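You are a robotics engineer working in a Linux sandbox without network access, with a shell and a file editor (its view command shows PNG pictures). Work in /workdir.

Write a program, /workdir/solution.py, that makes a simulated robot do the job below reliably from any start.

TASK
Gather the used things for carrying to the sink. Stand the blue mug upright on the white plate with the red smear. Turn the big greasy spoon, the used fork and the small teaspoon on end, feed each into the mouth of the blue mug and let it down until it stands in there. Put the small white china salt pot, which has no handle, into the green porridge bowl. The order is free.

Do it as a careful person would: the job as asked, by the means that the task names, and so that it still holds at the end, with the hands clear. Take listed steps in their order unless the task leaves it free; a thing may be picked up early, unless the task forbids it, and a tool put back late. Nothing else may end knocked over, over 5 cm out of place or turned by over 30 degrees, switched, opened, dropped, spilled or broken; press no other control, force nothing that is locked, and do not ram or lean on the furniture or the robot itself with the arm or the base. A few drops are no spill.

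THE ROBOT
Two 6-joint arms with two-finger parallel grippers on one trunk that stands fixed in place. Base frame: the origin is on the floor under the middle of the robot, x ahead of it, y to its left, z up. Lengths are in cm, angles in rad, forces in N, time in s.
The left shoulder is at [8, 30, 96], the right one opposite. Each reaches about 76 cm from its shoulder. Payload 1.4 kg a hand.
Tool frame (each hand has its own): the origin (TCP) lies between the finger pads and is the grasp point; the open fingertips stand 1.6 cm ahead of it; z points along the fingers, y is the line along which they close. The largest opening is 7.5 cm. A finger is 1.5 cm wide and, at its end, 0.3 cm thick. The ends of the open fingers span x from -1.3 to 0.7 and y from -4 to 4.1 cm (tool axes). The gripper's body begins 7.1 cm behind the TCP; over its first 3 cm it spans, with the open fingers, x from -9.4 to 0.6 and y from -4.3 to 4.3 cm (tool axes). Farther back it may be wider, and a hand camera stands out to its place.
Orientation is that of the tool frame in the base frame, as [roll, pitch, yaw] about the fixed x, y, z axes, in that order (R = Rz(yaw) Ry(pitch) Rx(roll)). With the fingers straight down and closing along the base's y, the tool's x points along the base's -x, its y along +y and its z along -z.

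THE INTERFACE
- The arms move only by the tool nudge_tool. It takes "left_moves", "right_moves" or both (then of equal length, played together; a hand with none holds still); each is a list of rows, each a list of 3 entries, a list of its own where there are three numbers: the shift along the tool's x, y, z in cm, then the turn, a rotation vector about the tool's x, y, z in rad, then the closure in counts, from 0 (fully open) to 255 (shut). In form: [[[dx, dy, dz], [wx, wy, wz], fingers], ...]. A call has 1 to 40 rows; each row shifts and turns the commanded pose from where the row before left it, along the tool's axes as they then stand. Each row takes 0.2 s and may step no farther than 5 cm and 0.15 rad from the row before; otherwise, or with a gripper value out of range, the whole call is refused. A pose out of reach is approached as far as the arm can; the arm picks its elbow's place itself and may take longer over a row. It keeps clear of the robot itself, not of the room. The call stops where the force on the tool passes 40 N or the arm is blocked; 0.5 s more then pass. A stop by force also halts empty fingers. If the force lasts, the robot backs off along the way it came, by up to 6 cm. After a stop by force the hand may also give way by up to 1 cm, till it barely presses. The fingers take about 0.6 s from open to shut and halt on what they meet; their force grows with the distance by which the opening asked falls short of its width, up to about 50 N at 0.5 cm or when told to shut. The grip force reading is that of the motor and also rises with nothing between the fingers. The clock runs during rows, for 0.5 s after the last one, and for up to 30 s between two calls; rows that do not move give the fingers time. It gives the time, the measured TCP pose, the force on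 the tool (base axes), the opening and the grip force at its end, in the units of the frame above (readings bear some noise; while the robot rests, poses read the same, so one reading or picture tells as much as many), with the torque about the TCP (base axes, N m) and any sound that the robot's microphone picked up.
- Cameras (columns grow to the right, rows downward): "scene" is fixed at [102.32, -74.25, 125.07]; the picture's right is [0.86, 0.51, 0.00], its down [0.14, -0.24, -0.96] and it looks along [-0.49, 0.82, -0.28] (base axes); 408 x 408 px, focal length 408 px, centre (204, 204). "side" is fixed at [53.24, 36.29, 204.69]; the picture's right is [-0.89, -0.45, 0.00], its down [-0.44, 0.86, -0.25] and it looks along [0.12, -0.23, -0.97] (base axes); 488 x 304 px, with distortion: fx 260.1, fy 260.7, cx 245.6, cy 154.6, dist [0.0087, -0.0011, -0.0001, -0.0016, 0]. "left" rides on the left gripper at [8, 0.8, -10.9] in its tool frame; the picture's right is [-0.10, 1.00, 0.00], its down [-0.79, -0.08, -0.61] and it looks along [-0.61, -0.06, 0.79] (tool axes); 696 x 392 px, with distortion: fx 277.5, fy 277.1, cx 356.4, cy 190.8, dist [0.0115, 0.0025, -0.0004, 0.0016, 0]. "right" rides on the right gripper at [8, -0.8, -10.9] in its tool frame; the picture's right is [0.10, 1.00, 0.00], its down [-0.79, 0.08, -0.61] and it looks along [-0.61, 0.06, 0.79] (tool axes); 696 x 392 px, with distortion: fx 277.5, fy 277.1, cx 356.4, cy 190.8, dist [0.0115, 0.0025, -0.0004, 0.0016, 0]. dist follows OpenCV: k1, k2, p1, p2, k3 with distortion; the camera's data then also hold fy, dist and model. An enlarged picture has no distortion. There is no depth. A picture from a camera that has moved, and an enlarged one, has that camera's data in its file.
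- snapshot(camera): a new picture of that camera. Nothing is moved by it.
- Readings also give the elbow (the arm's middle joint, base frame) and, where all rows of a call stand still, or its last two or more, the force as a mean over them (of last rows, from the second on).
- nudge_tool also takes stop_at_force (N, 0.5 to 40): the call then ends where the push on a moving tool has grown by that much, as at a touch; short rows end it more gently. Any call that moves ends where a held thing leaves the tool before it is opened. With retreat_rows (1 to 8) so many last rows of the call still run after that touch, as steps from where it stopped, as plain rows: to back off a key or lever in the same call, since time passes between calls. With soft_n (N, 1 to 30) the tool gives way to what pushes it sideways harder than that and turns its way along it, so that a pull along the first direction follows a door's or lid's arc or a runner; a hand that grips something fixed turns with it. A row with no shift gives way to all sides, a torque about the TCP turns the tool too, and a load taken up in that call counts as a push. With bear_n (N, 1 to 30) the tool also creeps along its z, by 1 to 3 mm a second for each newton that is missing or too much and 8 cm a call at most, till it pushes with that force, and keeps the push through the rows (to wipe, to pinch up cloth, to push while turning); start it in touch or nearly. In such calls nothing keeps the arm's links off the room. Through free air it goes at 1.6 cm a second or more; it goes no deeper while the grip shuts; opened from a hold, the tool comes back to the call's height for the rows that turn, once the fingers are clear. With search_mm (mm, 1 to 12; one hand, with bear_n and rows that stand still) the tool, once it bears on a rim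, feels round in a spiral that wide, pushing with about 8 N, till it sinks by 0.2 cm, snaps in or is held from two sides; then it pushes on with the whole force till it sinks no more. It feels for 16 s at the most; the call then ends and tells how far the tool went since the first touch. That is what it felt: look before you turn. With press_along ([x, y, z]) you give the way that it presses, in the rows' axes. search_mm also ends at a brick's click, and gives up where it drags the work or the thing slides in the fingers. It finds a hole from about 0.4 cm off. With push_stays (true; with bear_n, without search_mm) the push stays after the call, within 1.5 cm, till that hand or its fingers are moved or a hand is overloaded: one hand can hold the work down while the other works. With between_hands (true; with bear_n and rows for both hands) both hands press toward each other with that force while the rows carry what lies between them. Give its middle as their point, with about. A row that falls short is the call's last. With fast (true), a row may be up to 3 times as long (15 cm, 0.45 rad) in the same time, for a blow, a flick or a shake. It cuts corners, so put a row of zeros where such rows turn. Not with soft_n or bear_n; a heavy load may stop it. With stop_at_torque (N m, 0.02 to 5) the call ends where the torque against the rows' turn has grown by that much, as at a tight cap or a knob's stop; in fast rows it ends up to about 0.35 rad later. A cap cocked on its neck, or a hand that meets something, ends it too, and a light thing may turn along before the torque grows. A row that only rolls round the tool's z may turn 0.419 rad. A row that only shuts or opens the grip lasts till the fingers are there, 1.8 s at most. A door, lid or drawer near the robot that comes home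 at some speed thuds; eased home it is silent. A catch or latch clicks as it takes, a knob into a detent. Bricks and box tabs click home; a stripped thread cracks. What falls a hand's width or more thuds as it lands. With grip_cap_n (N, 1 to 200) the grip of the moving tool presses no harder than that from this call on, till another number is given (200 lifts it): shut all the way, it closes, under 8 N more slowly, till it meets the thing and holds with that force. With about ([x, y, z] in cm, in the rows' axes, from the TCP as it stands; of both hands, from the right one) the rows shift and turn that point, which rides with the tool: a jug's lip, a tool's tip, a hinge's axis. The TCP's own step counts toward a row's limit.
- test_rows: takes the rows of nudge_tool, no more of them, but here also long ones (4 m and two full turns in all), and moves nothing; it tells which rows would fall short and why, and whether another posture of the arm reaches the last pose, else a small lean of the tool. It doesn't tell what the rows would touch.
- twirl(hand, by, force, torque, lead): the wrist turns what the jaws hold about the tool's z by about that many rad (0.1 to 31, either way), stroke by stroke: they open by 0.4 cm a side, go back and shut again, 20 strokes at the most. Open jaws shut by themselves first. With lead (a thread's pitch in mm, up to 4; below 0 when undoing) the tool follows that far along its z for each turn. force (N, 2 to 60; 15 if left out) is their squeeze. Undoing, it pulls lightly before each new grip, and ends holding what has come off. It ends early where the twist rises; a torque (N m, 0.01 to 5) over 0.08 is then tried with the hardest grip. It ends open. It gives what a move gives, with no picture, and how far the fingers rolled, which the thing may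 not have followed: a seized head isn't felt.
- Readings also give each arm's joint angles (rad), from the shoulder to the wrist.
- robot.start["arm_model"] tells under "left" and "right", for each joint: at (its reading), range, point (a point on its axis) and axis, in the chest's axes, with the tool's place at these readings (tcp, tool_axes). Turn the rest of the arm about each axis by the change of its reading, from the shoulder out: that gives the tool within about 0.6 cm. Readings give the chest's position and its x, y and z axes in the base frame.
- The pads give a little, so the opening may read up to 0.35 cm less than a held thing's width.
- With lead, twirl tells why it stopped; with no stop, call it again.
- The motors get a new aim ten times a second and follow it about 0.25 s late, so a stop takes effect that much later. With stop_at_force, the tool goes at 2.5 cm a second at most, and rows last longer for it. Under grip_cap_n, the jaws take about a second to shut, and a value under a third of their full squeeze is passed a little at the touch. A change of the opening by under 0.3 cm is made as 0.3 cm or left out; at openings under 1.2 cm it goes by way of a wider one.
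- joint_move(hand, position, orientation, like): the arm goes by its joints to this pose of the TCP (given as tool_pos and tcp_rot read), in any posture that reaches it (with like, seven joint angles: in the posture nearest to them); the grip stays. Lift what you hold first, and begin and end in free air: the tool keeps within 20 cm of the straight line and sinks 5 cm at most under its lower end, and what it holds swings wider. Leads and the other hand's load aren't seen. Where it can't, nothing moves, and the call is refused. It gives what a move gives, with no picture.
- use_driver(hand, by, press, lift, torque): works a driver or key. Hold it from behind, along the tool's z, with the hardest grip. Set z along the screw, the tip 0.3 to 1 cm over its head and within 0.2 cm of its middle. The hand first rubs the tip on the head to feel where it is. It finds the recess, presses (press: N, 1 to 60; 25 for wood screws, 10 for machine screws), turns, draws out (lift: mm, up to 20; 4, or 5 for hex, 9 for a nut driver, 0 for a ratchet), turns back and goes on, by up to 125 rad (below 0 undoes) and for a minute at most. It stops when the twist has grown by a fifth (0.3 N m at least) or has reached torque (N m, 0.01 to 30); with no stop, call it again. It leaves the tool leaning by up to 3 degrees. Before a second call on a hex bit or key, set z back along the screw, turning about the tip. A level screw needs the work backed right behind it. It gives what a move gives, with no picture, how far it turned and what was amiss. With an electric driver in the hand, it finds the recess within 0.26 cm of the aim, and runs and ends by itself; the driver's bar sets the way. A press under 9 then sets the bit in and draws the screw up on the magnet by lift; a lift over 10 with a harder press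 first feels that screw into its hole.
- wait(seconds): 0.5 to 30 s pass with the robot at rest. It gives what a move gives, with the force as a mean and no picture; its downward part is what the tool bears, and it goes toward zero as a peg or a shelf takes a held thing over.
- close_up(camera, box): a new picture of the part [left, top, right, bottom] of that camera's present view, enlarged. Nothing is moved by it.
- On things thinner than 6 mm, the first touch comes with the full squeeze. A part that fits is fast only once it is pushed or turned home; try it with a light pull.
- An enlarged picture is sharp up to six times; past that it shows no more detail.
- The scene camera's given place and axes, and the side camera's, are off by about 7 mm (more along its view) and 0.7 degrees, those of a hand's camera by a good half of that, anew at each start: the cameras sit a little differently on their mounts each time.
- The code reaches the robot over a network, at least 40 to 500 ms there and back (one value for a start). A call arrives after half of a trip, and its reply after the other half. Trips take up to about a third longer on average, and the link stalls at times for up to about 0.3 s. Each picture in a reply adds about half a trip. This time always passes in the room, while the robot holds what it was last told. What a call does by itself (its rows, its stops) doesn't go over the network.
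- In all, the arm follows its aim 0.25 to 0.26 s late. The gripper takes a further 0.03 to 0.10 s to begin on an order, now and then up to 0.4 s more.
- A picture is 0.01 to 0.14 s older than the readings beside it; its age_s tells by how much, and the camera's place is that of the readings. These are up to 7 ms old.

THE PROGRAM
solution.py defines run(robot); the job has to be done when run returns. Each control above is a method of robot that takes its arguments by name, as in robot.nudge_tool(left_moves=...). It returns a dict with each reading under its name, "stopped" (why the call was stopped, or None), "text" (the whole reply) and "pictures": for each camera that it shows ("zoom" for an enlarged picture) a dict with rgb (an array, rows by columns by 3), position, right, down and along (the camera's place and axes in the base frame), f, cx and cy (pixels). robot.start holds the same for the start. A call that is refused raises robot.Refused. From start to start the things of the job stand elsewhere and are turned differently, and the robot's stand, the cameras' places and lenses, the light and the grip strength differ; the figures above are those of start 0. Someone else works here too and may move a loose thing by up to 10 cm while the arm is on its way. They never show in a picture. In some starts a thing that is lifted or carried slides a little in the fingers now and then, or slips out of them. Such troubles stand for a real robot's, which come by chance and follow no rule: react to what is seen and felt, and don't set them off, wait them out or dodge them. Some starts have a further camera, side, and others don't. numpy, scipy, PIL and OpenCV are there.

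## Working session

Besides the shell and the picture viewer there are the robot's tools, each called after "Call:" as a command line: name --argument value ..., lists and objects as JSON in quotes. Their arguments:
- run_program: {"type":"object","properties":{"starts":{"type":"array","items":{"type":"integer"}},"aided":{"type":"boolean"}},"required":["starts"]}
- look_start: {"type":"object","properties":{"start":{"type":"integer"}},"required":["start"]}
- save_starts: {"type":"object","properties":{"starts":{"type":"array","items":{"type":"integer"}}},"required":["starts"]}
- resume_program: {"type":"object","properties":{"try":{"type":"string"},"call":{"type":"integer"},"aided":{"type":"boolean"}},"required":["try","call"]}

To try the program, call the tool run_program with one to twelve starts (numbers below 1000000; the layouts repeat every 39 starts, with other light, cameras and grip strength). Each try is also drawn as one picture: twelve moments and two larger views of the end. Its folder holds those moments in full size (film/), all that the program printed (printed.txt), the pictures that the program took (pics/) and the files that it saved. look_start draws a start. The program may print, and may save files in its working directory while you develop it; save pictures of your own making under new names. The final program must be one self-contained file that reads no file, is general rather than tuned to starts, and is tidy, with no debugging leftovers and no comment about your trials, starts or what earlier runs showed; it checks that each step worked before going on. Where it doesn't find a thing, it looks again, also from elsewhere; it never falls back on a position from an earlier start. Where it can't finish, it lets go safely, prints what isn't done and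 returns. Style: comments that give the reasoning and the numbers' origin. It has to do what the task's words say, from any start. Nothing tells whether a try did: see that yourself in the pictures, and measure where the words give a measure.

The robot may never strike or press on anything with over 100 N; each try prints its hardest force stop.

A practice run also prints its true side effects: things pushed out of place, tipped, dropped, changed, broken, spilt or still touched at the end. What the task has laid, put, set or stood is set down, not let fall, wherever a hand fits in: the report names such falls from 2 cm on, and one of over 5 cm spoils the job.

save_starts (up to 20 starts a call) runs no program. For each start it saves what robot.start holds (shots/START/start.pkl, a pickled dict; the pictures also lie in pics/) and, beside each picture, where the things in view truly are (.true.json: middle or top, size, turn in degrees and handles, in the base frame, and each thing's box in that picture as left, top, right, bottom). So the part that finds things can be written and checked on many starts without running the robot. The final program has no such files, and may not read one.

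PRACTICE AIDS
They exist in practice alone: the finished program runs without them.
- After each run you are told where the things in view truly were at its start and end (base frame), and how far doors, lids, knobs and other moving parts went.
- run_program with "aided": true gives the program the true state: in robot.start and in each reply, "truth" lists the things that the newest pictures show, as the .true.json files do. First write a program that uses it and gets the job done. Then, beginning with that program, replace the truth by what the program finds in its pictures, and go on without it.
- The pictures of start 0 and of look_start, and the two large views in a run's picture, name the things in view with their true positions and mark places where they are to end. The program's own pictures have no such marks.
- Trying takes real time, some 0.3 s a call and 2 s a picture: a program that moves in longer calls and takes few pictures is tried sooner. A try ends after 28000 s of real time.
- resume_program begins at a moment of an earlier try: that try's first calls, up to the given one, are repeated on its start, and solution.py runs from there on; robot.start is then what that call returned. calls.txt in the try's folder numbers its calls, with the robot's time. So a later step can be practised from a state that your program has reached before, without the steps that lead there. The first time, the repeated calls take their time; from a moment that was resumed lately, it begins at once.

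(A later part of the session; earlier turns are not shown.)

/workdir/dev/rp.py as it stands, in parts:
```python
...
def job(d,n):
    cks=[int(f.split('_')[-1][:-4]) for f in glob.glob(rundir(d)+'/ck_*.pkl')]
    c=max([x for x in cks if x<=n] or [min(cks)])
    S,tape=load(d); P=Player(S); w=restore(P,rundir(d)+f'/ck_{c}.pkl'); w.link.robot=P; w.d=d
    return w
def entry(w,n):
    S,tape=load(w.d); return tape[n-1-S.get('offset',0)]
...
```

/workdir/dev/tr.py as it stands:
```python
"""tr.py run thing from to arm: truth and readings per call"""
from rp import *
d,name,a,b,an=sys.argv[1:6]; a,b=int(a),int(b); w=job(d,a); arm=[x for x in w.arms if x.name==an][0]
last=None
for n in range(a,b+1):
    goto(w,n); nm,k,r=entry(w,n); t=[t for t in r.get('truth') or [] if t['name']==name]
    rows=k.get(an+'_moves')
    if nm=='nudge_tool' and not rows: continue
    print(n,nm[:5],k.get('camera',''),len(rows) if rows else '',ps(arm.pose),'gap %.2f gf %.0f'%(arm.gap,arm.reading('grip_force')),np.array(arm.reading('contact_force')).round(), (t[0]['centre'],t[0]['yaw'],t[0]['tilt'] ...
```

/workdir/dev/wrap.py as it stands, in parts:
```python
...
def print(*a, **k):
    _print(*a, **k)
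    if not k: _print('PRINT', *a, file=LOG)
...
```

Call:
run_program --starts '[183,81,90,116,160,161]' --aided true

```text
start 183: the program ran to its end; ended at 403 s after 216 calls; force stops 0; side effects: none; picture: runs/029_start183/film.png
truly, at the start (base frame, cm): used mug middle [65.1, -58.5, 94.7], turned -63.0 degrees; used side plate middle [47.0, -35.0, 91.0], turned -90.0 degrees; greasy spoon middle [33.6, -56.3, 90.9], turned -82.0 degrees; mug dirty top [64.3, -56.9, 90.7], turned -63.0 degrees; teaspoon middle [47.4, -59.9, 90.7], turned -95.0 degrees; used fork middle [37.0, -16.8, 91.1], turned -158.0 degrees; china salt pot middle [40.3, -1.8, 93.7], turned 89.0 degrees; porridge bowl middle [67.5, -3.6, 93.4], turned -20.0 degrees; kitchen scale tare button middle [59.7, 17.1, 91.9], slid to -0.0 (shut 0.0, open 0.2); kitchen scale middle [68.0, 23.0, 90.9], turned -87.0 degrees
truly, at the end (base frame, cm): used mug middle [49.3, -35.1, 95.4], turned -1.0 degrees; used side plate middle [47.0, -35.0, 91.0], turned -90.0 degrees; greasy spoon middle [48.9, -37.4, 99.2], turned 129.0 degrees; mug dirty top [47.5, -35.0, 91.3], turned -1.0 degrees; teaspoon middle [48.2, -35.4, 97.6], turned 150.0 degrees; used fork middle [49.4, -36.9, 99.5], turned 144.0 degrees; china salt pot middle [67.4, -3.6, 94.5], turned 68.0 degrees; porridge bowl middle [67.5, -3.6, 93.4], turned -20.0 degrees
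truly, parts that move: kitchen scale tare button slides from 0 (shut) to 2 (open) mm: -0 at the start, -0 to -0 on the way, -0 at the end; blender speed dial turns from 0 (shut) to 120 (open) degrees: 0 at the start, 0 to 0 on the way, 0 at the end; dial turns from 0 (shut) to 355 (open) degrees: 0 at the start, 0 to 0 on the way, 0 at the end; kettle switch turns from 0 (shut) to 14 (open) degrees: 0 at the start, 0 to 0 on the way, 0 at the end; kettle lid turns from 0 (shut) to 82 (open) degrees: -0 at the start, -0 to -0 on the way, -0 at the end; top drawer slides from 0 (shut) to 420 (open) mm: 0 at the start, 0 to 0 on the way, 0 at the end

start 81: the program ran to its end; ended at 554 s after 210 calls; force stops 0; side effects: mug dirty tipped; picture: runs/029_start81/film.png
truly, at the start (base frame, cm): used mug middle [79.9, -17.4, 94.7], turned -17.0 degrees; used side plate middle [57.0, 15.0, 91.0], turned -90.0 degrees; greasy spoon middle [46.0, -6.0, 90.9], turned 162.0 degrees; mug dirty top [78.2, -16.9, 90.7], turned -17.0 degrees; teaspoon middle [46.6, -19.6, 90.7], turned -129.0 degrees; used fork middle [52.8, 34.7, 91.1], turned 170.0 degrees; china salt pot middle [45.2, 56.4, 93.7], turned 28.0 degrees; porridge bowl middle [73.1, 45.5, 93.4], turned 76.0 degrees; top drawer middle [62.5, -26.6, 77.4], slid to 0.0 (shut 0.0, open 42.0); dish brush middle [67.2, -40.0, 92.0], turned -86.0 degrees; right crockery cupboard door middle [42.7, 21.5, 49.0], turned to 0.0 degrees (shut 0.0, open 90.0); second drawer middle [62.4, -26.6, 60.9], slid to 0.0 (shut 0.0, open 42.0); mug of coffee middle [74.0, 26.5, 94.7], turned -120.0 degrees
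truly, at the end (base frame, cm): used mug middle [82.4, -17.0, 93.1], turned -65.0 degrees; used side plate middle [57.0, 15.0, 91.0], turned -90.0 degrees; greasy spoon middle [46.0, -6.0, 90.9], turned 162.0 degrees; mug dirty top [78.0, -17.2, 93.8], turned -65.0 degrees; teaspoon middle [46.6, -19.6, 90.7], turned -129.0 degrees; used fork middle [52.8, 34.7, 91.1], turned 170.0 degrees; china salt pot middle [73.2, 45.0, 94.5], turned 10.0 degrees; porridge bowl middle [73.1, 45.5, 93.4], turned 77.0 degrees
truly, parts that move: top drawer slides from 0 (shut) to 420 (open) mm: 0 at the start, 0 to 0 on the way, 0 at the end; right crockery cupboard door turns from 0 (shut) to 90 (open) degrees: 0 at the start, 0 to 0 on the way, 0 at the end; second drawer slides from 0 (shut) to 420 (open) mm: 0 at the start, 0 to 0 on the way, 0 at the end; kitchen scale tare button slides from 0 (shut) to 2 (open) mm: -0 at the start, -0 to -0 on the way, -0 at the end; kettle switch turns from 0 (shut) to 14 (open) degrees: 0 at the start, 0 to 0 on the way, 0 at the end; dial turns from 0 (shut) to 355 (open) degrees: 0 at the start, 0 to 0 on the way, 0 at the end; blender speed dial turns from 0 (shut) to 120 (open) degrees: 0 at the start, 0 to 0 on the way, 0 at the end; spray bottle trigger turns from 0 (shut) to 20 (open) degrees: -0 at the start, -0 to -0 on the way, -0 at the end
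Setback: no hand gets at the blue mug.
Setback: no hand gets at the blue mug.
Setback: no hand gets at the blue mug.
Not done: the blue mug has not been put onto the plate.
Not done: the fork has not been put into the blue mug.
Not done: the big spoon has not been put into the blue mug.
Not done: the teaspoon has not been put into the blue mug.

start 90: the program ran to its end; ended at 617 s after 342 calls; force stops 0; side effects: none; picture: runs/029_start90/film.png
truly, at the start (base frame, cm): used mug middle [70.0, 41.6, 94.7], turned -85.0 degrees; used side plate middle [40.3, 47.4, 91.0], turned -45.0 degrees; greasy spoon middle [49.5, 33.7, 90.9], turned 41.0 degrees; mug dirty top [69.9, 43.4, 90.7], turned -85.0 degrees; teaspoon middle [59.9, 18.3, 90.7], turned 121.0 degrees; used fork middle [18.0, 66.8, 91.1], turned -32.0 degrees; china salt pot middle [10.7, 57.3, 93.7], turned 20.0 degrees; porridge bowl middle [26.2, 84.4, 93.4], turned -88.0 degrees; mug of coffee middle [44.2, 67.5, 94.7], turned -75.0 degrees; dial middle [49.5, 79.2, 94.8], turned to 0.0 degrees (shut 0.0, open 355.0); kitchen timer middle [49.5, 79.2, 91.7], turned -45.0 degrees
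truly, at the end (base frame, cm): used mug middle [40.6, 45.8, 95.4], turned -97.0 degrees; used side plate middle [40.3, 47.4, 91.0], turned -45.0 degrees; greasy spoon middle [42.3, 50.2, 99.1], turned -129.0 degrees; mug dirty top [40.8, 47.6, 91.3], turned -97.0 degrees; teaspoon middle [40.8, 48.6, 98.4], turned -120.0 degrees; used fork middle [43.0, 49.2, 99.4], turned -142.0 degrees; china salt pot middle [26.1, 84.4, 94.5], turned -22.0 degrees; porridge bowl middle [26.2, 84.4, 93.4], turned -88.0 degrees; mug of coffee middle [44.2, 67.5, 94.7], turned -75.0 degrees
truly, parts that move: dial turns from 0 (shut) to 355 (open) degrees: 0 at the start, 0 to 0 on the way, 0 at the end; blender speed dial turns from 0 (shut) to 120 (open) degrees: 0 at the start, 0 to 0 on the way, 0 at the end; kitchen scale tare button slides from 0 (shut) to 2 (open) mm: -0 at the start, -0 to -0 on the way, -0 at the end; kettle switch turns from 0 (shut) to 14 (open) degrees: 0 at the start, 0 to 0 on the way, 0 at the end; kettle lid turns from 0 (shut) to 82 (open) degrees: -0 at the start, -0 to -0 on the way, -0 at the end; top drawer slides from 0 (shut) to 420 (open) mm: 0 at the start, 0 to 0 on the way, 0 at the end; second drawer slides from 0 (shut) to 420 (open) mm: 0 at the start, 0 to 0 on the way, 0 at the end
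Setback: the left arm was stopped: stopped in row 7 (left hand): the held thing left the tool; the commanded pose is now the measured one.
Setback: the left arm was stopped: stopped in row 8 (left hand): the held thing left the tool; the commanded pose is now the measured one.

start 116: the program ran to its end; ended at 792 s after 367 calls; force stops 0; side effects: none; picture: runs/029_start116/film.png
truly, at the start (base frame, cm): used mug middle [41.7, -76.7, 94.7], turned -90.0 degrees; used side plate middle [50.9, -36.8, 91.0], turned -135.0 degrees; greasy spoon middle [38.7, -46.3, 90.9], turned -55.0 degrees; mug dirty top [41.7, -75.0, 90.7], turned -90.0 degrees; teaspoon middle [20.5, -59.1, 90.7], turned 76.0 degrees; used fork middle [59.0, -18.1, 91.1], turned 122.0 degrees; china salt pot middle [63.5, -4.1, 93.7], turned -179.0 degrees; porridge bowl middle [82.2, -25.2, 93.4], turned -26.0 degrees; top drawer middle [25.4, -70.1, 77.4], slid to 0.0 (shut 0.0, open 42.0); dish brush middle [19.2, -82.9, 92.0], turned -131.0 degrees
truly, at the end (base frame, cm): used mug middle [53.1, -38.1, 95.4], turned -43.0 degrees; used side plate middle [50.9, -36.8, 91.0], turned -135.0 degrees; greasy spoon middle [53.9, -38.7, 99.1], turned 140.0 degrees; mug dirty top [51.8, -36.8, 91.3], turned -43.0 degrees; teaspoon middle [52.7, -37.2, 97.6], turned 139.0 degrees; used fork middle [54.4, -37.9, 99.5], turned 150.0 degrees; china salt pot middle [81.4, -25.2, 94.5], turned -164.0 degrees; porridge bowl middle [82.2, -25.2, 93.4], turned -26.0 degrees
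truly, parts that move: top drawer slides from 0 (shut) to 420 (open) mm: 0 at the start, 0 to 0 on the way, 0 at the end; kettle switch turns from 0 (shut) to 14 (open) degrees: 0 at the start, 0 to 0 on the way, 0 at the end; dial turns from 0 (shut) to 355 (open) degrees: 0 at the start, 0 to 0 on the way, 0 at the end; kettle lid turns from 0 (shut) to 82 (open) degrees: -0 at the start, -0 to -0 on the way, -0 at the end; blender speed dial turns from 0 (shut) to 120 (open) degrees: 0 at the start, 0 to 0 on the way, 0 at the end; kitchen scale tare button slides from 0 (shut) to 2 (open) mm: -0 at the start, -0 to -0 on the way, -0 at the end; second drawer slides from 0 (shut) to 420 (open) mm: 0 at the start, 0 to 0 on the way, 0 at the end; spray bottle trigger turns from 0 (shut) to 20 (open) degrees: -0 at the start, -0 to -0 on the way, -0 at the end
Setback: the big spoon cannot be found.
Setback: the big spoon cannot be found.

start 160: the program ran to its end; ended at 442 s after 236 calls; force stops 0; side effects: none; picture: runs/029_start160/film.png
truly, at the start (base frame, cm): used mug middle [61.4, -27.5, 94.7], turned -47.0 degrees; used side plate middle [52.0, 0.0, 91.0], turned -90.0 degrees; greasy spoon middle [47.0, -17.0, 90.9], turned -90.0 degrees; mug dirty top [60.2, -26.2, 90.7], turned -47.0 degrees; teaspoon middle [41.0, -21.8, 90.7], turned -87.0 degrees; used fork middle [41.3, 22.9, 91.1], turned 164.0 degrees; china salt pot middle [43.6, 40.1, 93.7], turned 126.0 degrees; porridge bowl middle [73.9, 28.4, 93.4], turned -3.0 degrees; top drawer middle [57.5, -41.6, 77.4], slid to 0.0 (shut 0.0, open 42.0); mug of coffee middle [69.0, 11.5, 94.7], turned -120.0 degrees; second drawer middle [57.4, -41.6, 60.9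], slid to 0.0 (shut 0.0, open 42.0); kitchen scale tare button middle [64.7, 52.1, 91.9], slid to -0.0 (shut 0.0, open 0.2); right crockery cupboard door middle [37.7, 6.5, 49.0], turned to 0.0 degrees (shut 0.0, open 90.0)
truly, at the end (base frame, cm): used mug middle [53.6, -0.5, 95.4], turned -38.0 degrees; used side plate middle [52.0, 0.0, 91.0], turned -90.0 degrees; greasy spoon middle [55.0, 1.0, 99.2], turned 177.0 degrees; mug dirty top [52.2, 0.6, 91.3], turned -38.0 degrees; teaspoon middle [53.1, 1.2, 97.8], turned 172.0 degrees; used fork middle [54.8, -0.3, 99.4], turned 156.0 degrees; china salt pot middle [73.7, 28.4, 94.5], turned 148.0 degrees; porridge bowl middle [73.9, 28.4, 93.4], turned -3.0 degrees
truly, parts that move: top drawer slides from 0 (shut) to 420 (open) mm: 0 at the start, 0 to 0 on the way, 0 at the end; second drawer slides from 0 (shut) to 420 (open) mm: 0 at the start, 0 to 0 on the way, 0 at the end; kitchen scale tare button slides from 0 (shut) to 2 (open) mm: -0 at the start, -0 to -0 on the way, -0 at the end; right crockery cupboard door turns from 0 (shut) to 90 (open) degrees: 0 at the start, 0 to 0 on the way, 0 at the end; blender speed dial turns from 0 (shut) to 120 (open) degrees: 0 at the start, 0 to 0 on the way, 0 at the end; dial turns from 0 (shut) to 355 (open) degrees: 0 at the start, 0 to 0 on the way, 0 at the end; kettle switch turns from 0 (shut) to 14 (open) degrees: 0 at the start, 0 to 0 on the way, 0 at the end; kettle lid turns from 0 (shut) to 82 (open) degrees: -0 at the start, -0 to -0 on the way, -0 at the end

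start 161: the program ran to its end; ended at 425 s after 235 calls; force stops 0; side effects: none; picture: runs/029_start161/film.png
truly, at the start (base frame, cm): used mug middle [72.8, -28.7, 94.7], turned -119.0 degrees; used side plate middle [52.0, 5.0, 91.0], turned -90.0 degrees; greasy spoon middle [38.1, -19.1, 90.9], turned 67.0 degrees; mug dirty top [73.7, -27.1, 90.7], turned -119.0 degrees; teaspoon middle [46.9, -28.5, 90.7], turned 97.0 degrees; used fork middle [50.4, 20.8, 91.1], turned 164.0 degrees; china salt pot middle [37.7, 39.0, 93.7], turned 67.0 degrees; porridge bowl middle [66.7, 38.0, 93.4], turned 172.0 degrees; top drawer middle [57.5, -36.6, 77.4], slid to 0.0 (shut 0.0, open 42.0); mug of coffee middle [69.0, 16.5, 94.7], turned -120.0 degrees; second drawer middle [57.4, -36.6, 60.9], slid to 0.0 (shut 0.0, open 42.0); right crockery cupboard door middle [37.7, 11.5, 49.0], turned to 0.0 degrees (shut 0.0, open 90.0); dish brush middle [62.2, -50.0, 92.0], turned -86.0 degrees
truly, at the end (base frame, cm): used mug middle [53.1, 3.7, 95.4], turned -66.0 degrees; used side plate middle [52.0, 5.0, 91.0], turned -90.0 degrees; greasy spoon middle [54.9, 6.5, 99.1], turned -159.0 degrees; mug dirty top [52.4, 5.3, 91.3], turned -66.0 degrees; teaspoon middle [53.2, 5.6, 97.7], turned -165.0 degrees; used fork middle [55.1, 5.1, 99.5], turned -175.0 degrees; china salt pot middle [67.4, 38.4, 94.5], turned 27.0 degrees; porridge bowl middle [66.7, 38.0, 93.4], turned 172.0 degrees
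truly, parts that move: top drawer slides from 0 (shut) to 420 (open) mm: 0 at the start, 0 to 0 on the way, 0 at the end; second drawer slides from 0 (shut) to 420 (open) mm: 0 at the start, 0 to 0 on the way, 0 at the end; right crockery cupboard door turns from 0 (shut) to 90 (open) degrees: 0 at the start, 0 to 0 on the way, 0 at the end; blender speed dial turns from 0 (shut) to 120 (open) degrees: 0 at the start, 0 to 0 on the way, 0 at the end; kitchen scale tare button slides from 0 (shut) to 2 (open) mm: -0 at the start, -0 to -0 on the way, -0 at the end; dial turns from 0 (shut) to 355 (open) degrees: 0 at the start, 0 to 0 on the way, 0 at the end; kettle switch turns from 0 (shut) to 14 (open) degrees: 0 at the start, 0 to 0 on the way, 0 at the end; kettle lid turns from 0 (shut) to 82 (open) degrees: -0 at the start, -0 to -0 on the way, -0 at the end
```

```bash
cd /workdir/dev; ./lg 029_start81 12 90 'withdraw' | cut -c1-200
```

```text
0-38 survey() {plate:[56.99 15.07 90.00 y0 t0.0] blue mug:[77.85 -17.01 90.00 y-16 t0.0] green bowl:[72.92 45.34 90.00 y0 t0.0] salt pot:[45.19 56.39 90.00 y0 t0.0] yellow mug:[74.60 27.78 90.00 y-124
38-38 plan_grasp(salt pot) -> (left [44.80 56.19 95.89 y-152 t117.9]) 
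 presence salt pot [45.12 56.44 90.04 y0 t0.0] 0.57 sc:0.59 ri:0.55 ERR [-0.1 0. 0. ] y28.0 t0
 44-44 settle off [ 0.08 -0.02 0.01] 0.3
 presence salt pot [45.26 56.43 89.76 y0 t0.0] 0.48 sc:0.59 le:0.42 ri:0.46 ERR [ 0.1 0. -0.2] y28.0 t0
 47-48 settle off [-0.04 0.01 -0.02] 0.2
 49-50 settle off [0.08 0.16 0.1 ] 0.5
 51-51 settle off [-0.15 -0.13 -0.22] 0.3
 52-52 settle off [-0.05 0.03 0.1 ] 0.2
 38-53 take_hold(left salt pot BellyHold [44.80 56.19 95.89 y-152 t117.9]) 
 54-55 settle off [ 0.06 -0.04 0.05] 0.2
 presence salt pot [45.05 56.17 92.94 y-0 t1.0] 0.41 sc:0.60 le:0.30 ri:0.40 ERR [-0.1 -0.2 -0.1] y28.0 t0
 presence salt pot [45.16 56.38 93.00 y1 t0.9] 0.4 sc:0.64 le:0.26 ri:0.42 ERR [-0.1 0. -0. ] y28.0 t0
 58-58 measure_load grasp p[ 5.17 -0.05 2.81] r[ 28. -115. -18.] gap 6.33
 58-58 plan_homing(left) 1.80 [72.50 45.14 91.20 y-15 t8.0] [72.17 44.98 100.20 y-15 t8.0]) 
 60-61 settle off [ 0.08 -0. 0.27] 0.4
 presence salt pot [72.71 45.01 100.38 y-16 t12.1] 0.31 sc:0.39 le:0.27 ri:0.34 ERR [ 0.2 -0.2 -0.3] y13.0 t8
 presence salt pot [72.52 45.05 100.39 y-13 t11.6] 0.35 sc:0.46 le:0.30 ri:0.33 ERR [-0. -0.3 -0.3] y13.0 t8
 64-64 measure_load grasp p[ 5.15 -0.08 3.1 ] r[ 26. -119. -15.] gap 6.33
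 presence green bowl [73.05 45.05 89.73 y0 t0.0] 0.37 sc:0.41 le:0.00 ri:0.34 ERR [-0.1 -0.4 -0.3] y76.0 t0
 64-64 plan_homing(left) 2.50 [72.63 44.85 91.20 y-15 t8.0] [72.30 44.69 100.20 y-15 t8.0]) 
 64-66 settle off [-0.01 -0.03 -0.1 ] 0.3
 67-70 settle off [-0.07 0.02 0.13] 0.3
 70-71 touch_down(1 2.00) at [71.86 44.94 97.79 y-170 t111.6] gap 6.33
 71-72 touch_down(2 0.66) at [71.94 44.88 96.84 y-170 t110.9] gap 6.33
 66-72 lower(left [72.63 44.85 91.20 y-15 t8.0] 2.00 1.50) gap 6.33
 presence salt pot [73.16 44.80 90.85 y-15 t0.0] 0.64 sc:0.74 ri:0.54 ERR [-0. -0.2 0.1] y10.0 t0
BROUGHT salt pot True t 181.6 TRUE [73.2, 45.0, 94.5] y10.0 t0
77-77 plan_grasp(blue mug) 
77-77 plan_draw() -> (right Rake [79.86 -21.40 94.90 y100 t104.4] [74.32 -15.29 94.90 y100 t104.4]) 
 presence blue mug [77.43 -17.02 90.15 y-16 t0.0] 0.39 sc:0.31 le:0.38 ri:0.47 ERR [-0.6 -0.1 0.2] y-17.0 t0
 84-84 settle off [-0.11 0. 0.23] 0.6
 presence blue mug [77.53 -17.15 89.88 y-20 t0.0] 0.38 sc:0.31 le:0.39 ri:0.40 ERR [-0.6 -0.4 -0.1] y-17.0 t0
 87-88 settle off [ 0.09 0.05 -0.07] 0.1
 89-90 settle off [ 0.02 0.01 -0.16] 0.3
 91-92 settle off [ 0.02 -0.04 -0.18] 0.3
 93-94 settle off [-0.01 0.03 -0.16] 0.2
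 77-95 take_hold(right blue mug Rake [79.86 -21.40 94.90 y100 t104.4]) 
 96-96 settle off [0.01 0.01 0. ] 0.0
77-99 draw_mug(right Rake [79.86 -21.40 94.90 y100 t104.4] [74.32 -15.29 94.90 y100 t104.4]) 
BROUGHT blue mug False t 219.9 TRUE [77.6, -13.0, 94.7] y-50.0 t0
 presence blue mug [76.09 -11.67 90.00 y-48 t0.0] 0.53 ERR [-0.2 -0.1 0. ] y-50.0 t0
99-113 seek(blue mug) 
113-113 plan_grasp(blue mug) 
113-113 plan_draw() -> (right Rake [78.97 -15.56 95.07 y112 t98.2] [72.24 -10.71 95.07 y112 t98.2]) 
 presence blue mug [75.73 -11.83 89.98 y-48 t0.0] 0.33 sc:0.32 le:0.32 ri:0.36 ERR [-0.6 -0.2 -0. ] y-50.0 t0
 120-120 settle off [ 0.23 -0.01 0.17] 0.5
 presence blue mug [75.83 -11.94 89.82 y-48 t0.0] 0.35 sc:0.36 le:0.31 ri:0.38 ERR [-0.5 -0.4 -0.2] y-50.0 t0
 123-125 settle off [ 0.04 0.12 -0.21] 0.3
 126-128 settle off [ 0.01 -0.01 0.02] 0.1
 129-129 settle off [-0.04 0.02 0.15] 0.5
 130-134 settle off [-0.06 0.02 0.01] 0.2
 113-135 take_hold(right blue mug Rake [78.97 -15.56 95.07 y112 t98.2]) 
 136-136 settle off [-0. 0. 0.01] 0.0
113-139 draw_mug(right Rake [78.97 -15.56 95.07 y112 t98.2] [72.24 -10.71 95.07 y112 t98.2]) 
BROUGHT blue mug False t 315.3 TRUE [71.6, -8.8, 94.7] y-76.0 t0
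 presence blue mug [76.77 -17.65 94.22 y-66 t90.7] 0.56 ERR [-0.7 -0.1 0. ] y-65.0 t89
139-153 seek(blue mug) 
153-153 plan_grasp(blue mug) 
153-153 plan_draw() 
PRINT Setback: no hand gets at the blue mug.
153-153 recover() 
```

```bash
cd /workdir/dev; ./lg 029_start116 1 400 'settle\|withdraw' | grep -n -i 'survey\|big spoon' | cut -c1-420 | head -30
```

```text
12:0-30 survey() {plate:[50.52 -37.40 90.00 y0 t0.0] blue mug:[41.16 -75.37 90.00 y-92 t0.0] green bowl:[81.73 -25.76 90.00 y0 t0.0] salt pot:[63.38 -4.39 90.00 y0 t0.0] yellow mug:[72.21 -40.88 90.00 y1
76:160-160 plan_grasp(big spoon) -> (right [36.05 -43.65 91.70 y124 t170.1]) 
77: presence big spoon [38.12 -46.73 89.76 y-56 t0.0] 0.47 sc:0.29 le:0.47 ri:0.59 ERR [-0.6 -0.4 -0.2] y-55.0 t0
78: presence big spoon [38.03 -46.73 90.04 y-56 t0.0] 0.49 sc:0.28 le:0.51 ri:0.58 ERR [-0.7 -0.4 0. ] y-55.0 t0
80: 160-173 take_hold(right big spoon HandleHold [36.05 -43.65 91.70 y124 t170.1]) 
81: presence big spoon [38.00 -46.69 93.73 y-55 t3.9] 0.55 sc:0.48 le:0.55 ri:0.66 ERR [-0.4 -0.4 -0.1] y-55.0 t0
84: presence big spoon [52.71 -38.38 111.87 y126 t75.6] 0.49 sc:0.41 le:0.51 ri:0.58 ERR [-0.3 -0.4 -0.5] y132.0 t78
92:NOT IN MUG big spoon TRUE [54.0, -38.7, 99.1] y140.0 t53
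93:BROUGHT big spoon False t 336.2 TRUE [54.0, -38.7, 99.1] y140.0 t53
94:NOT IN MUG big spoon TRUE [54.0, -38.7, 99.1] y140.0 t53
95:NOT IN MUG big spoon TRUE [54.0, -38.7, 99.1] y140.0 t53
96:196 seek(big spoon) SETBACK the big spoon cannot be found
97:PRINT Setback: the big spoon cannot be found.
99:NOT IN MUG big spoon TRUE [54.0, -38.7, 99.1] y140.0 t53
100:261 seek(big spoon) SETBACK the big spoon cannot be found
101:PRINT Setback: the big spoon cannot be found.
104:293-325 seek(big spoon) 
105:BROUGHT big spoon True t 704.3 TRUE [54.0, -38.7, 99.1] y140.0 t53
```

```bash
cd /workdir/dev; python3 tr.py 029_start81 'used mug' 94 102 right | cut -c1-200; echo; python3 tr.py 029_start81 'used mug' 133 146 right | cut -c1-200; python3 - <<'E'
from rp import *
w=job('029_start81',136)
for n in range(136,146):
    nm,k,r=entry(w,n); print(n,nm,list(k),r.get('t'),[l for l in r['text'].split('\n') if 'heard' in l], list(r.get('pictures',{})))
E
```

```text
94 nudge  2 [79.54 -21.51 94.62 y100 t104.5] gap 0.00 gf 41 [-9. -0.  1.] ([79.9, -17.4, 94.7], -17.0, 0) 
95 nudge  2 [79.54 -21.50 94.58 y100 t104.5] gap 0.00 gf 41 [-8.  0.  2.] ([79.9, -17.4, 94.7], -17.0, 0) 
96 nudge  2 [79.55 -21.49 94.58 y100 t104.5] gap 0.00 gf 41 [-8. -1.  1.] ([79.9, -17.4, 94.7], -17.0, 0) 
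97 nudge  15 [74.39 -16.36 93.27 y98 t105.9] gap 0.00 gf 41 [ 6. -0. -2.] ([77.6, -13.0, 94.7], -49.0, 0) 
98 nudge  2 [74.39 -16.35 93.27 y98 t105.9] gap 0.00 gf 41 [ 6. -2. -1.] ([77.6, -13.0, 94.7], -49.0, 0) 
99 nudge  6 [72.65 -17.26 93.92 y100 t105.7] gap 0.00 gf 41 [ 6.  1. -2.] ([77.6, -13.0, 94.7], -50.0, 0) 
101 nudge  9 [71.91 -17.43 104.50 y100 t96.1] gap 0.00 gf 41 [ 7.  1. -1.] ([77.6, -13.0, 94.7], -50.0, 0) 
102 nudge  21 [21.53 -40.97 111.46 y146 t142.6] gap 0.00 gf 41 [ 2. -0.  2.] ([77.6, -13.0, 94.7], -50.0, 0) 

133 nudge  2 [78.70 -15.80 94.41 y112 t98.6] gap 0.00 gf 42 [ 3. -0. -2.] ([77.6, -13.0, 94.7], -50.0, 0) 
134 nudge  2 [78.65 -15.81 94.90 y112 t98.2] gap 0.00 gf 41 [ 9.  1. -2.] ([77.6, -13.0, 94.7], -50.0, 0) 
135 nudge  2 [78.65 -15.81 94.90 y112 t98.2] gap 0.00 gf 41 [ 8. -0. -2.] ([77.6, -13.0, 94.7], -50.0, 0) 
136 nudge  2 [78.65 -15.81 94.91 y112 t98.2] gap 0.00 gf 41 [ 9. -0. -2.] ([77.6, -13.0, 94.7], -50.0, 0) 
137 nudge  15 [72.39 -11.78 95.13 y110 t98.0] gap 0.00 gf 41 [ 7. -0. -2.] ([72.8, -8.6, 94.8], -78.0, 0) 
138 nudge  2 [72.39 -11.78 95.13 y110 t98.0] gap 0.00 gf 41 [ 8. -1. -3.] ([72.8, -8.6, 94.8], -78.0, 0) 
139 nudge  6 [70.87 -13.26 95.24 y112 t98.2] gap 0.00 gf 41 [ 6.  1. -2.] ([71.6, -8.8, 94.7], -76.0, 0) 
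141 nudge  9 [69.88 -13.26 105.19 y112 t90.3] gap 0.00 gf 41 [ 1.  1. -1.] ([82.1, -16.7, 93.3], -64.0, 88) 
142 nudge  22 [21.33 -40.97 110.50 y144 t141.8] gap 0.00 gf 41 [1. 0. 2.] ([82.4, -17.0, 93.1], -65.0, 89) 
143 close scene  [21.33 -40.97 110.50 y144 t141.8] gap 0.00 gf 41 [1. 0. 2.] ([82.4, -17.0, 93.1], -65.0, 89) 
145 snaps left  [21.31 -40.96 110.47 y144 t141.9] gap 0.00 gf 40 [ 1. -1.  3.] ([82.4, -17.0, 93.1], -65.0, 89) 
136 nudge_tool ['right_moves'] 308.7 [] []
137 nudge_tool ['right_moves'] 312.4 [] []
138 nudge_tool ['right_moves'] 313.4 [] []
139 nudge_tool ['right_moves'] 315.3 [] []
140 nudge_tool ['left_moves'] 318.4 [] []
141 nudge_tool ['right_moves'] 320.8 [] []
142 nudge_tool ['right_moves'] 325.9 [] []
143 close_up ['camera', 'box'] None [] ['zoom']
144 nudge_tool ['left_moves'] 331.5 [] []
145 snapshot ['camera'] None [] ['left']
```

View /workdir/runs/029_start81/film.png

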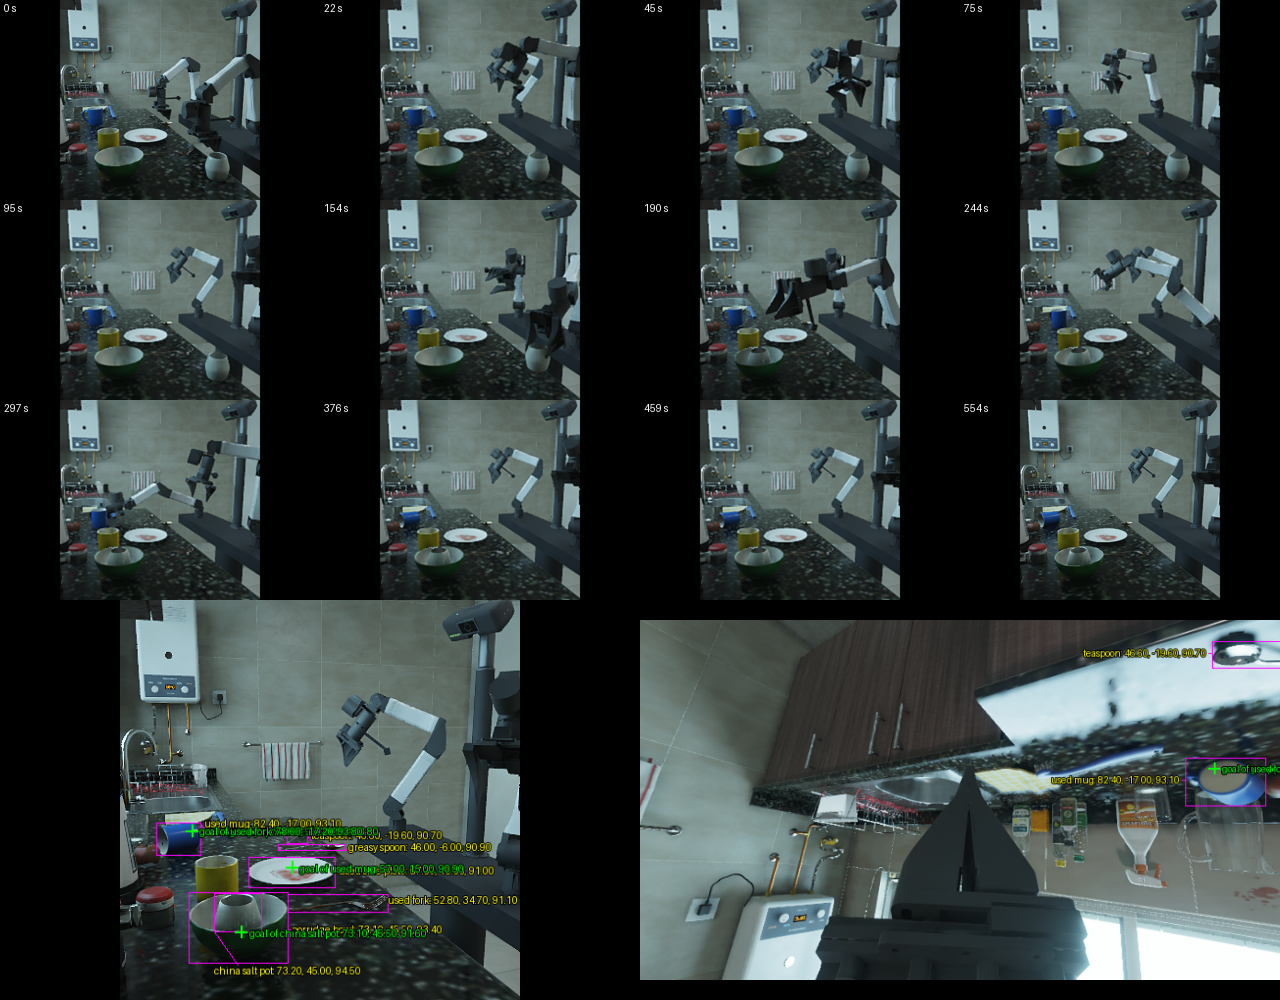

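```bash
cd /workdir/runs; grep -l 'Rake' */log.txt | while read f; do echo "== $f"; grep -E 'plan_draw|BROUGHT blue|plan_grasp\(blue mug\) ->' $f | cut -c1-150; done | tail -70; sed -n '/^class Pose/,/^def carry_balls/p' ../parts/10_geometry.py
```

```text
== 020_start42/log.txt
  71-71 plan_draw() -> (right Rake [78.12 -11.80 93.71 y-79 t106.3] [-2.96 -7.67  0.  ]) 
BROUGHT blue mug False t 218.2 TRUE [80.4, -21.5, 94.7] y22.0 t0
  102-102 plan_draw() -> (right Rake [79.10 -18.08 94.23 y-93 t100.8] [-4.78 -6.76  0.  ]) 
BROUGHT blue mug False t 268.9 TRUE [78.8, -26.0, 94.7] y60.0 t0
  136 plan_draw() SETBACK no hand gets at the blue mug
  139 plan_draw() SETBACK no hand gets at the blue mug
  139 plan_draw() SETBACK no hand gets at the blue mug
  139 plan_draw() SETBACK no hand gets at the blue mug
  139 plan_draw() SETBACK no hand gets at the blue mug
  139 plan_draw() SETBACK no hand gets at the blue mug
  139 plan_draw() SETBACK no hand gets at the blue mug
== 021_start42/log.txt
  71-71 plan_draw() -> (right Rake [79.82 -21.01 94.78 y101 t109.0] [-5.47  6.1   0.  ]) 
BROUGHT blue mug False t 210.9 TRUE [77.7, -12.9, 94.7] y-51.0 t0
  105-105 plan_draw() -> (right Rake [79.07 -15.25 95.08 y112 t98.0] [-6.74  4.85  0.  ]) 
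BROUGHT blue mug False t 307.5 TRUE [72.4, -8.8, 94.7] y-63.0 t0
143-143 plan_grasp(blue mug) -> (right [69.79 -3.94 99.50 y-148 t110.1]) 
BROUGHT blue mug True t 422.5 TRUE [58.9, 14.0, 95.4] y-32.0 t0
== 026_start120/log.txt
81-81 plan_draw() -> (right Rake [80.16 -21.23 95.07 y100 t98.2] [74.52 -15.14 95.07 y100 t98.2]) 
BROUGHT blue mug False t 202.8 TRUE [77.5, -13.1, 94.7] y-52.0 t0
124-124 plan_draw() -> (right Rake [78.91 -15.82 95.07 y108 t98.2] [72.53 -10.51 95.07 y108 t98.2]) 
BROUGHT blue mug False t 289.8 TRUE [73.5, -8.6, 94.7] y-79.0 t0
165-165 plan_draw() -> (right EarHold [73.76 -13.85 96.57 y-83 t110.6] [68.62 -14.73 96.57 y-83 t110.6]) 
BROUGHT blue mug False t 382.4 TRUE [68.5, -9.5, 94.7] y-75.0 t0
213-213 plan_grasp(blue mug) -> (right [66.36 -4.86 99.38 y-149 t112.9]) 
BROUGHT blue mug True t 491.6 TRUE [58.2, 14.2, 95.4] y-44.0 t0
== 027_start159/log.txt
81-81 plan_draw() 
94-94 plan_draw() -> (right Rake [80.01 -21.03 94.81 y101 t107.8] [74.52 -14.93 94.81 y101 t107.8]) 
BROUGHT blue mug False t 265.9 TRUE [77.7, -13.1, 94.7] y-48.0 t0
128-128 plan_draw() -> (right Rake [78.66 -16.14 94.94 y104 t103.1] [72.67 -10.45 94.94 y104 t103.1]) 
BROUGHT blue mug False t 346.9 TRUE [74.2, -8.6, 94.7] y-83.0 t0
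160-160 plan_draw() -> (right EarHold [75.09 -13.32 97.37 y-61 t108.2] [69.66 -10.73 97.37 y-44 t108.2]) 
BROUGHT blue mug False t 431.1 TRUE [70.1, -8.4, 94.7] y-112.0 t0
194-194 plan_grasp(blue mug) -> (right [69.26 -3.59 99.50 y-148 t110.1]) 
BROUGHT blue mug True t 537.6 TRUE [57.9, 13.5, 95.4] y-78.0 t0
== 028_start198/log.txt
105-105 plan_draw() -> (right Rake [79.65 -21.34 94.80 y100 t108.0] [74.18 -15.22 94.80 y100 t108.0]) 
BROUGHT blue mug False t 290.6 TRUE [77.7, -13.1, 94.7] y-48.0 t0
142-142 plan_draw() -> (right Rake [76.58 -7.14 95.08 y-79 t98.1] [73.48 -14.83 95.08 y-79 t98.1]) 
BROUGHT blue mug False t 385.5 TRUE [78.2, -17.7, 94.7] y-9.0 t0
178-178 plan_draw() -> (right Rake [78.01 -21.88 94.69 y100 t112.6] [72.69 -15.72 94.69 y100 t112.6]) 
BROUGHT blue mug False t 480.8 TRUE [75.8, -13.4, 94.7] y-46.0 t0
215-215 plan_draw() -> (right Rake [76.54 -16.30 94.95 y105 t102.6] [70.51 -10.65 94.95 y105 t102.6]) 
BROUGHT blue mug False t 570.5 TRUE [72.0, -8.6, 94.7] y-81.0 t0
252-252 plan_grasp(blue mug) -> (right [70.05 -3.97 99.50 y-148 t110.1]) 
BROUGHT blue mug True t 684.2 TRUE [58.5, 13.7, 95.4] y-58.0 t0
== 029_start81/log.txt
77-77 plan_draw() -> (right Rake [79.86 -21.40 94.90 y100 t104.4] [74.32 -15.29 94.90 y100 t104.4]) 
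BROUGHT blue mug False t 219.9 TRUE [77.6, -13.0, 94.7] y-50.0 t0
113-113 plan_draw() -> (right Rake [78.97 -15.56 95.07 y112 t98.2] [72.24 -10.71 95.07 y112 t98.2]) 
BROUGHT blue mug False t 315.3 TRUE [71.6, -8.8, 94.7] y-76.0 t0
153-153 plan_draw() 
178-178 plan_draw() 
208-208 plan_draw() 
class Pose:
    def __init__(self, p=(0, 0, 0), R=np.eye(3)):
        p, R = np.asarray(p, float), np.asarray(R, float)
        shape = np.broadcast_shapes(p.shape[:-1], R.shape[:-2])
        self.p, self.R = np.broadcast_to(p, shape + (3,)), np.broadcast_to(R, shape + (3, 3))

    @staticmethod
    def of(v):
        """From a shift and a rotation vector."""
        return Pose(v[..., :3], Rotation.from_rotvec(v[..., 3:]).as_matrix())

    def __mul__(self, other):
        return Pose(self.p + (self.R @ other.p[..., None])[..., 0], self.R @ other.R)

    def __call__(self, points):
        return points @ np.swapaxes(self.R, -1, -2) + self.p[..., None, :]

    def __getitem__(self, index):
        return Pose(self.p[index], self.R[index])

    def inv(self):
        back = np.swapaxes(self.R, -1, -2)
        return Pose(-(back @ self.p[..., None])[..., 0], back)

    def shifted(self, by):
        return Pose(self.p + by, self.R)

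    def turn(self):
        return Rotation.from_matrix(np.array(self.R)).as_rotvec()

    def towards(self, goal, share):
        """Poses on the straight way to another one."""
        share = np.asarray(share)[..., None]
        turn = Rotation.from_rotvec(share * (self.inv() * goal).turn()).as_matrix()
        return Pose(self.p + share * (goal.p - self.p), self.R @ turn)

    @property
    def yaw(self):
        return bearing(self.R[..., 0])

    @property
    def tilt(self):
        return np.arccos(np.clip(self.R[..., 2, 2], -1, 1))

    @property
    def toppled(self):
        return self.tilt > 0.8


def standing(xy, z=COUNTER, yaw=0.0):
    xy = np.asarray(xy)
    return Pose(vec(xy[..., 0], xy[..., 1], z), rot(2, yaw))


def pointing(yaw, tilt):
    """Tool axes with level jaws, the fingers raised from straight down toward a bearing."""
    return rot(2, yaw) @ rot(1, np.pi - np.asarray(tilt))


def placed(R, point, at):
    """The poses with the given axes that bring a point of a body to some places."""
    return Pose(at - (R @ np.asarray(point, float)[..., None])[..., 0], R)


def carry_balls(pose, balls):
```

```bash
cd /workdir/dev; cat t_dry.py; sed -n '/^def carry_balls/,$p' ../parts/10_geometry.py
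```

```text
"""dry run of the whole job with perfect kinematics and sight; args: mode, starts"""
from t_start import *
import sys, sol, os, traceback
mode=sys.argv[1]
def setq(a,P):
    r=a.link.readings; r[a.name+'_tool_pos']=np.array(P.p); r[a.name+'_tcp_rot']=Rotation.from_matrix(np.array(P.R)).as_euler('xyz')
class Dry(Job):
    def glance(s,*a): return []
    def confirm(s,thing,views): s.missing.discard(thing); return s.poses[thing]
    def measure_load(s,*a): pass
    def seek(s,thing): s.missing.discard(thing)
    def find_in_mug(s,thing,way,*a):
        u=RANDOM.random((1,5)); u[0,4]=np.clip(.4+.17*RANDOM.normal(),0,1); s.in_mug[thing]=thing.stood(u,way-s.poses[MUG].yaw)[0]; s.missing.discard(thing); del s.poses[thing]
    def lower(s,arm,goal,feel,short): arm.move(goal.shifted(feel*UP)*arm.grasp.inv()); arm.move(goal*arm.grasp.inv())
    def lay_aside(s,arm): s.notes.append('aside'); Job.lay_aside(s,arm); s.notes[-1]+='%.0f'%np.degrees(s.poses[s.cur].tilt)
    def draw_mug(s,arm,hold,tool,end):
        p=s.poses[MUG]; Job.draw_mug(s,arm,hold,tool,end); s.poses[MUG]=end*tool.inv()*p; s.notes.append('turn%.0f slide%.0f'%(np.degrees((end*tool.inv()).turn()[2]),norm(end.p-tool.p)))
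    def take_hold(s,arm,thing,hold,tool): s.cur=thing; s.notes.append('%s:%s%s t%.0f'%(thing.name[:4],arm.name[0],hold.__name__[0],np.degrees(np.pi-tool.tilt))+(' tip%s'%np.round((s.poses[thing].inv()*tool)(np.array([[0,0,1.6]]))[0]@[[1,0],[0,0],[0,1]]*[0,1]+[norm((s.poses[thing].inv()*tool)(np.array([[0,0,1.6]]))[0,:2]),0],1) if thing is POT else '')); Job.take_hold(s,arm,thing,hold,tool)
def send(a,rows,**o):
    w=W[0]
    for p,r,c in rows:
        P=a.read_pose*Pose.of(np.r_[p,r]); setq(a,P); w.rows+=1
        q,m=a.read_ik(P); w.margin=min(w.margin,m)
        b=a.balls(q,a.gap)[:-3]
        if a.load: b=np.vstack([b,carry_balls(P*a.grasp,a.load.balls)])
        for name,(back,half) in w.others.items():
            l=np.abs(back(b[:,:3]))-half; d=(norm(np.maximum(l,0))+np.minimum(l.max(1),0)-b[:,3]).min(); w.near[name]=min(w.near.get(name,99),d)
            if d<0.5 and 'V' in os.environ: print('  near',name,round(d,1),w.notes[-1],a.name,'load' if a.load else '',P.p.round(1),[f.name for f in traceback.extract_stack()][-7:-2], int((norm(np.maximum(l,0))+np.minimum(l.max(1),0)-b[:,3]).argmin()),len(b))
        a.link.readings[a.name+'_finger_gap']=max(7.5*(1-c/255),sum(a.hold.widths)/2 if a.hold and c==255 else 0)
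def touch(a,force,distance,then=()):
    if then: a.move(a.pose.shifted(-1.2*UP)); a.open_to(0)
Arm.send=send; Arm.touch_down=touch; W=[0]
def world(s):
    S=start(s); T=truth(s); w=W[0]=Dry(Fake(S)); w.link.readings=dict(S); w.notes=[]; w.near={}; w.rows=0; w.margin=9
    for a in w.arms: setq(a,a.read_fk(PARKED))
    for th in VESSELS+CUTLERY:
        p=true_pose(th,T)
        if p is not None:
            w.poses[th]=standing(p.p,90,p.yaw); w.missing.discard(th); w.extent.append(w.poses[th].p+circle(20 if th is PLATE else th.size+3,0,8))
    w.others={n:(Pose(t['centre'],rot(2,np.radians(t['yaw']))).inv(),np.array(t['size'])/2) for n,t in T.items() if n not in NAMES.values() and t.get('size') and t.get('yaw') is not None and 'centre' in t and t['centre'][2]>89}
    pts=np.vstack([p(th.hull) for th,p in w.poses.items()])[:,:2]; w.worktop=ConvexHull(pts).equations; w.worktop[:,2]-=5
    w.stone=w.places[w.off_stone(w.places)<0]
    for n,(back,half) in w.others.items(): w.stone=w.stone[(np.abs(back(w.stone))-half)[:,:2].max(1)>1]
    if 'dish brush' in w.others:
        back,half=w.others['dish brush']; c=w.places+1.8*UP; c=c[(np.abs(back(c))<half*[1,.6,1]).all(1)]
        for th in VESSELS:
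            if th in w.poses: c=c[norm(c-w.poses[th].p)>th.size+1]
        w.clutter=c
    return w
for s in ([int(x) for x in sys.argv[3:]] or [x for x in starts() if x<39 and x not in (15,19)][int(sys.argv[2])::2]):
    w=world(s); t=time.time(); RANDOM.random(int(os.environ.get('FAR',0)))
    if mode in('pot','mug'):
        th=POT if mode=='pot' else MUG; yaw=RANDOM.uniform(-np.pi,np.pi); p=w.poses[th].p
        for _ in range(1000 if 'FAR' in os.environ else 0):  # somewhere near the way to its home
            c=p+RANDOM.uniform(0,1)*(w.poses[HOMES[th]].p-p)+vec(*RANDOM.normal(size=2)*5,0)
            if w.off_stone(c)<0 and all(t is th or t.distance(q.inv()((c+vec(0,0,[1.5,3.5]))))[:].min()>th.radius+1.5 for t,q in w.poses.items()) and (not len(w.clutter) or norm(w.clutter-c).min()>7): p=c; break
        near=min(w.arms,key=lambda a:norm(a.base-p)); d=(near.base-p)*[1,1,0]; p=p+d/norm(d)*max(norm(d)-62,0)*(th is MUG)
        w.poses[th]=placed(rot(2,yaw)@rot(1,th.side_tilt)@rot(2,RANDOM.choice([-1.1,1.1])),th.height/2*UP,p+th.radius*UP); w.notes.append('r%.0f mouth%4.0f'%(norm(d),np.degrees(wrap(yaw-bearing(-d)))))
        w.fruitless.update({x:9 for x in HOMES if x is not th})
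    sol.print=lambda x: w.notes.append('['+x[9:22]+']')
    w.work()
    print('%2d'%s,'OK ' if all(w.is_home(x) for x in HOMES if w.fruitless[x]<9) else 'BAD',' '.join(w.notes)[:330],'| m%.2f rows %d'%(w.margin,w.rows),{k:round(float(v),1) for k,v in w.near.items() if v<2.5},'%.0fs'%(time.time()-t),flush=True)
def carry_balls(pose, balls):
    """Balls are rows of x, y, z, radius. They stand in for bodies in tests of clearance."""
    centres = pose(balls[:, :3])
    radii = np.broadcast_to(balls[:, 3:], centres.shape[:-1] + (1,))
    return np.concatenate([centres, radii], -1)


def ball_distance(points, balls):
    flat = points.reshape(-1, 3)
    batches = np.array_split(flat, len(flat) // 1000 + 1)  # All at once would take too much memory.
    nearest = [(cdist(batch, balls[:, :3]) - balls[:, 3]).min(1) for batch in batches]
    return np.concatenate(nearest).reshape(points.shape[:-1])
```

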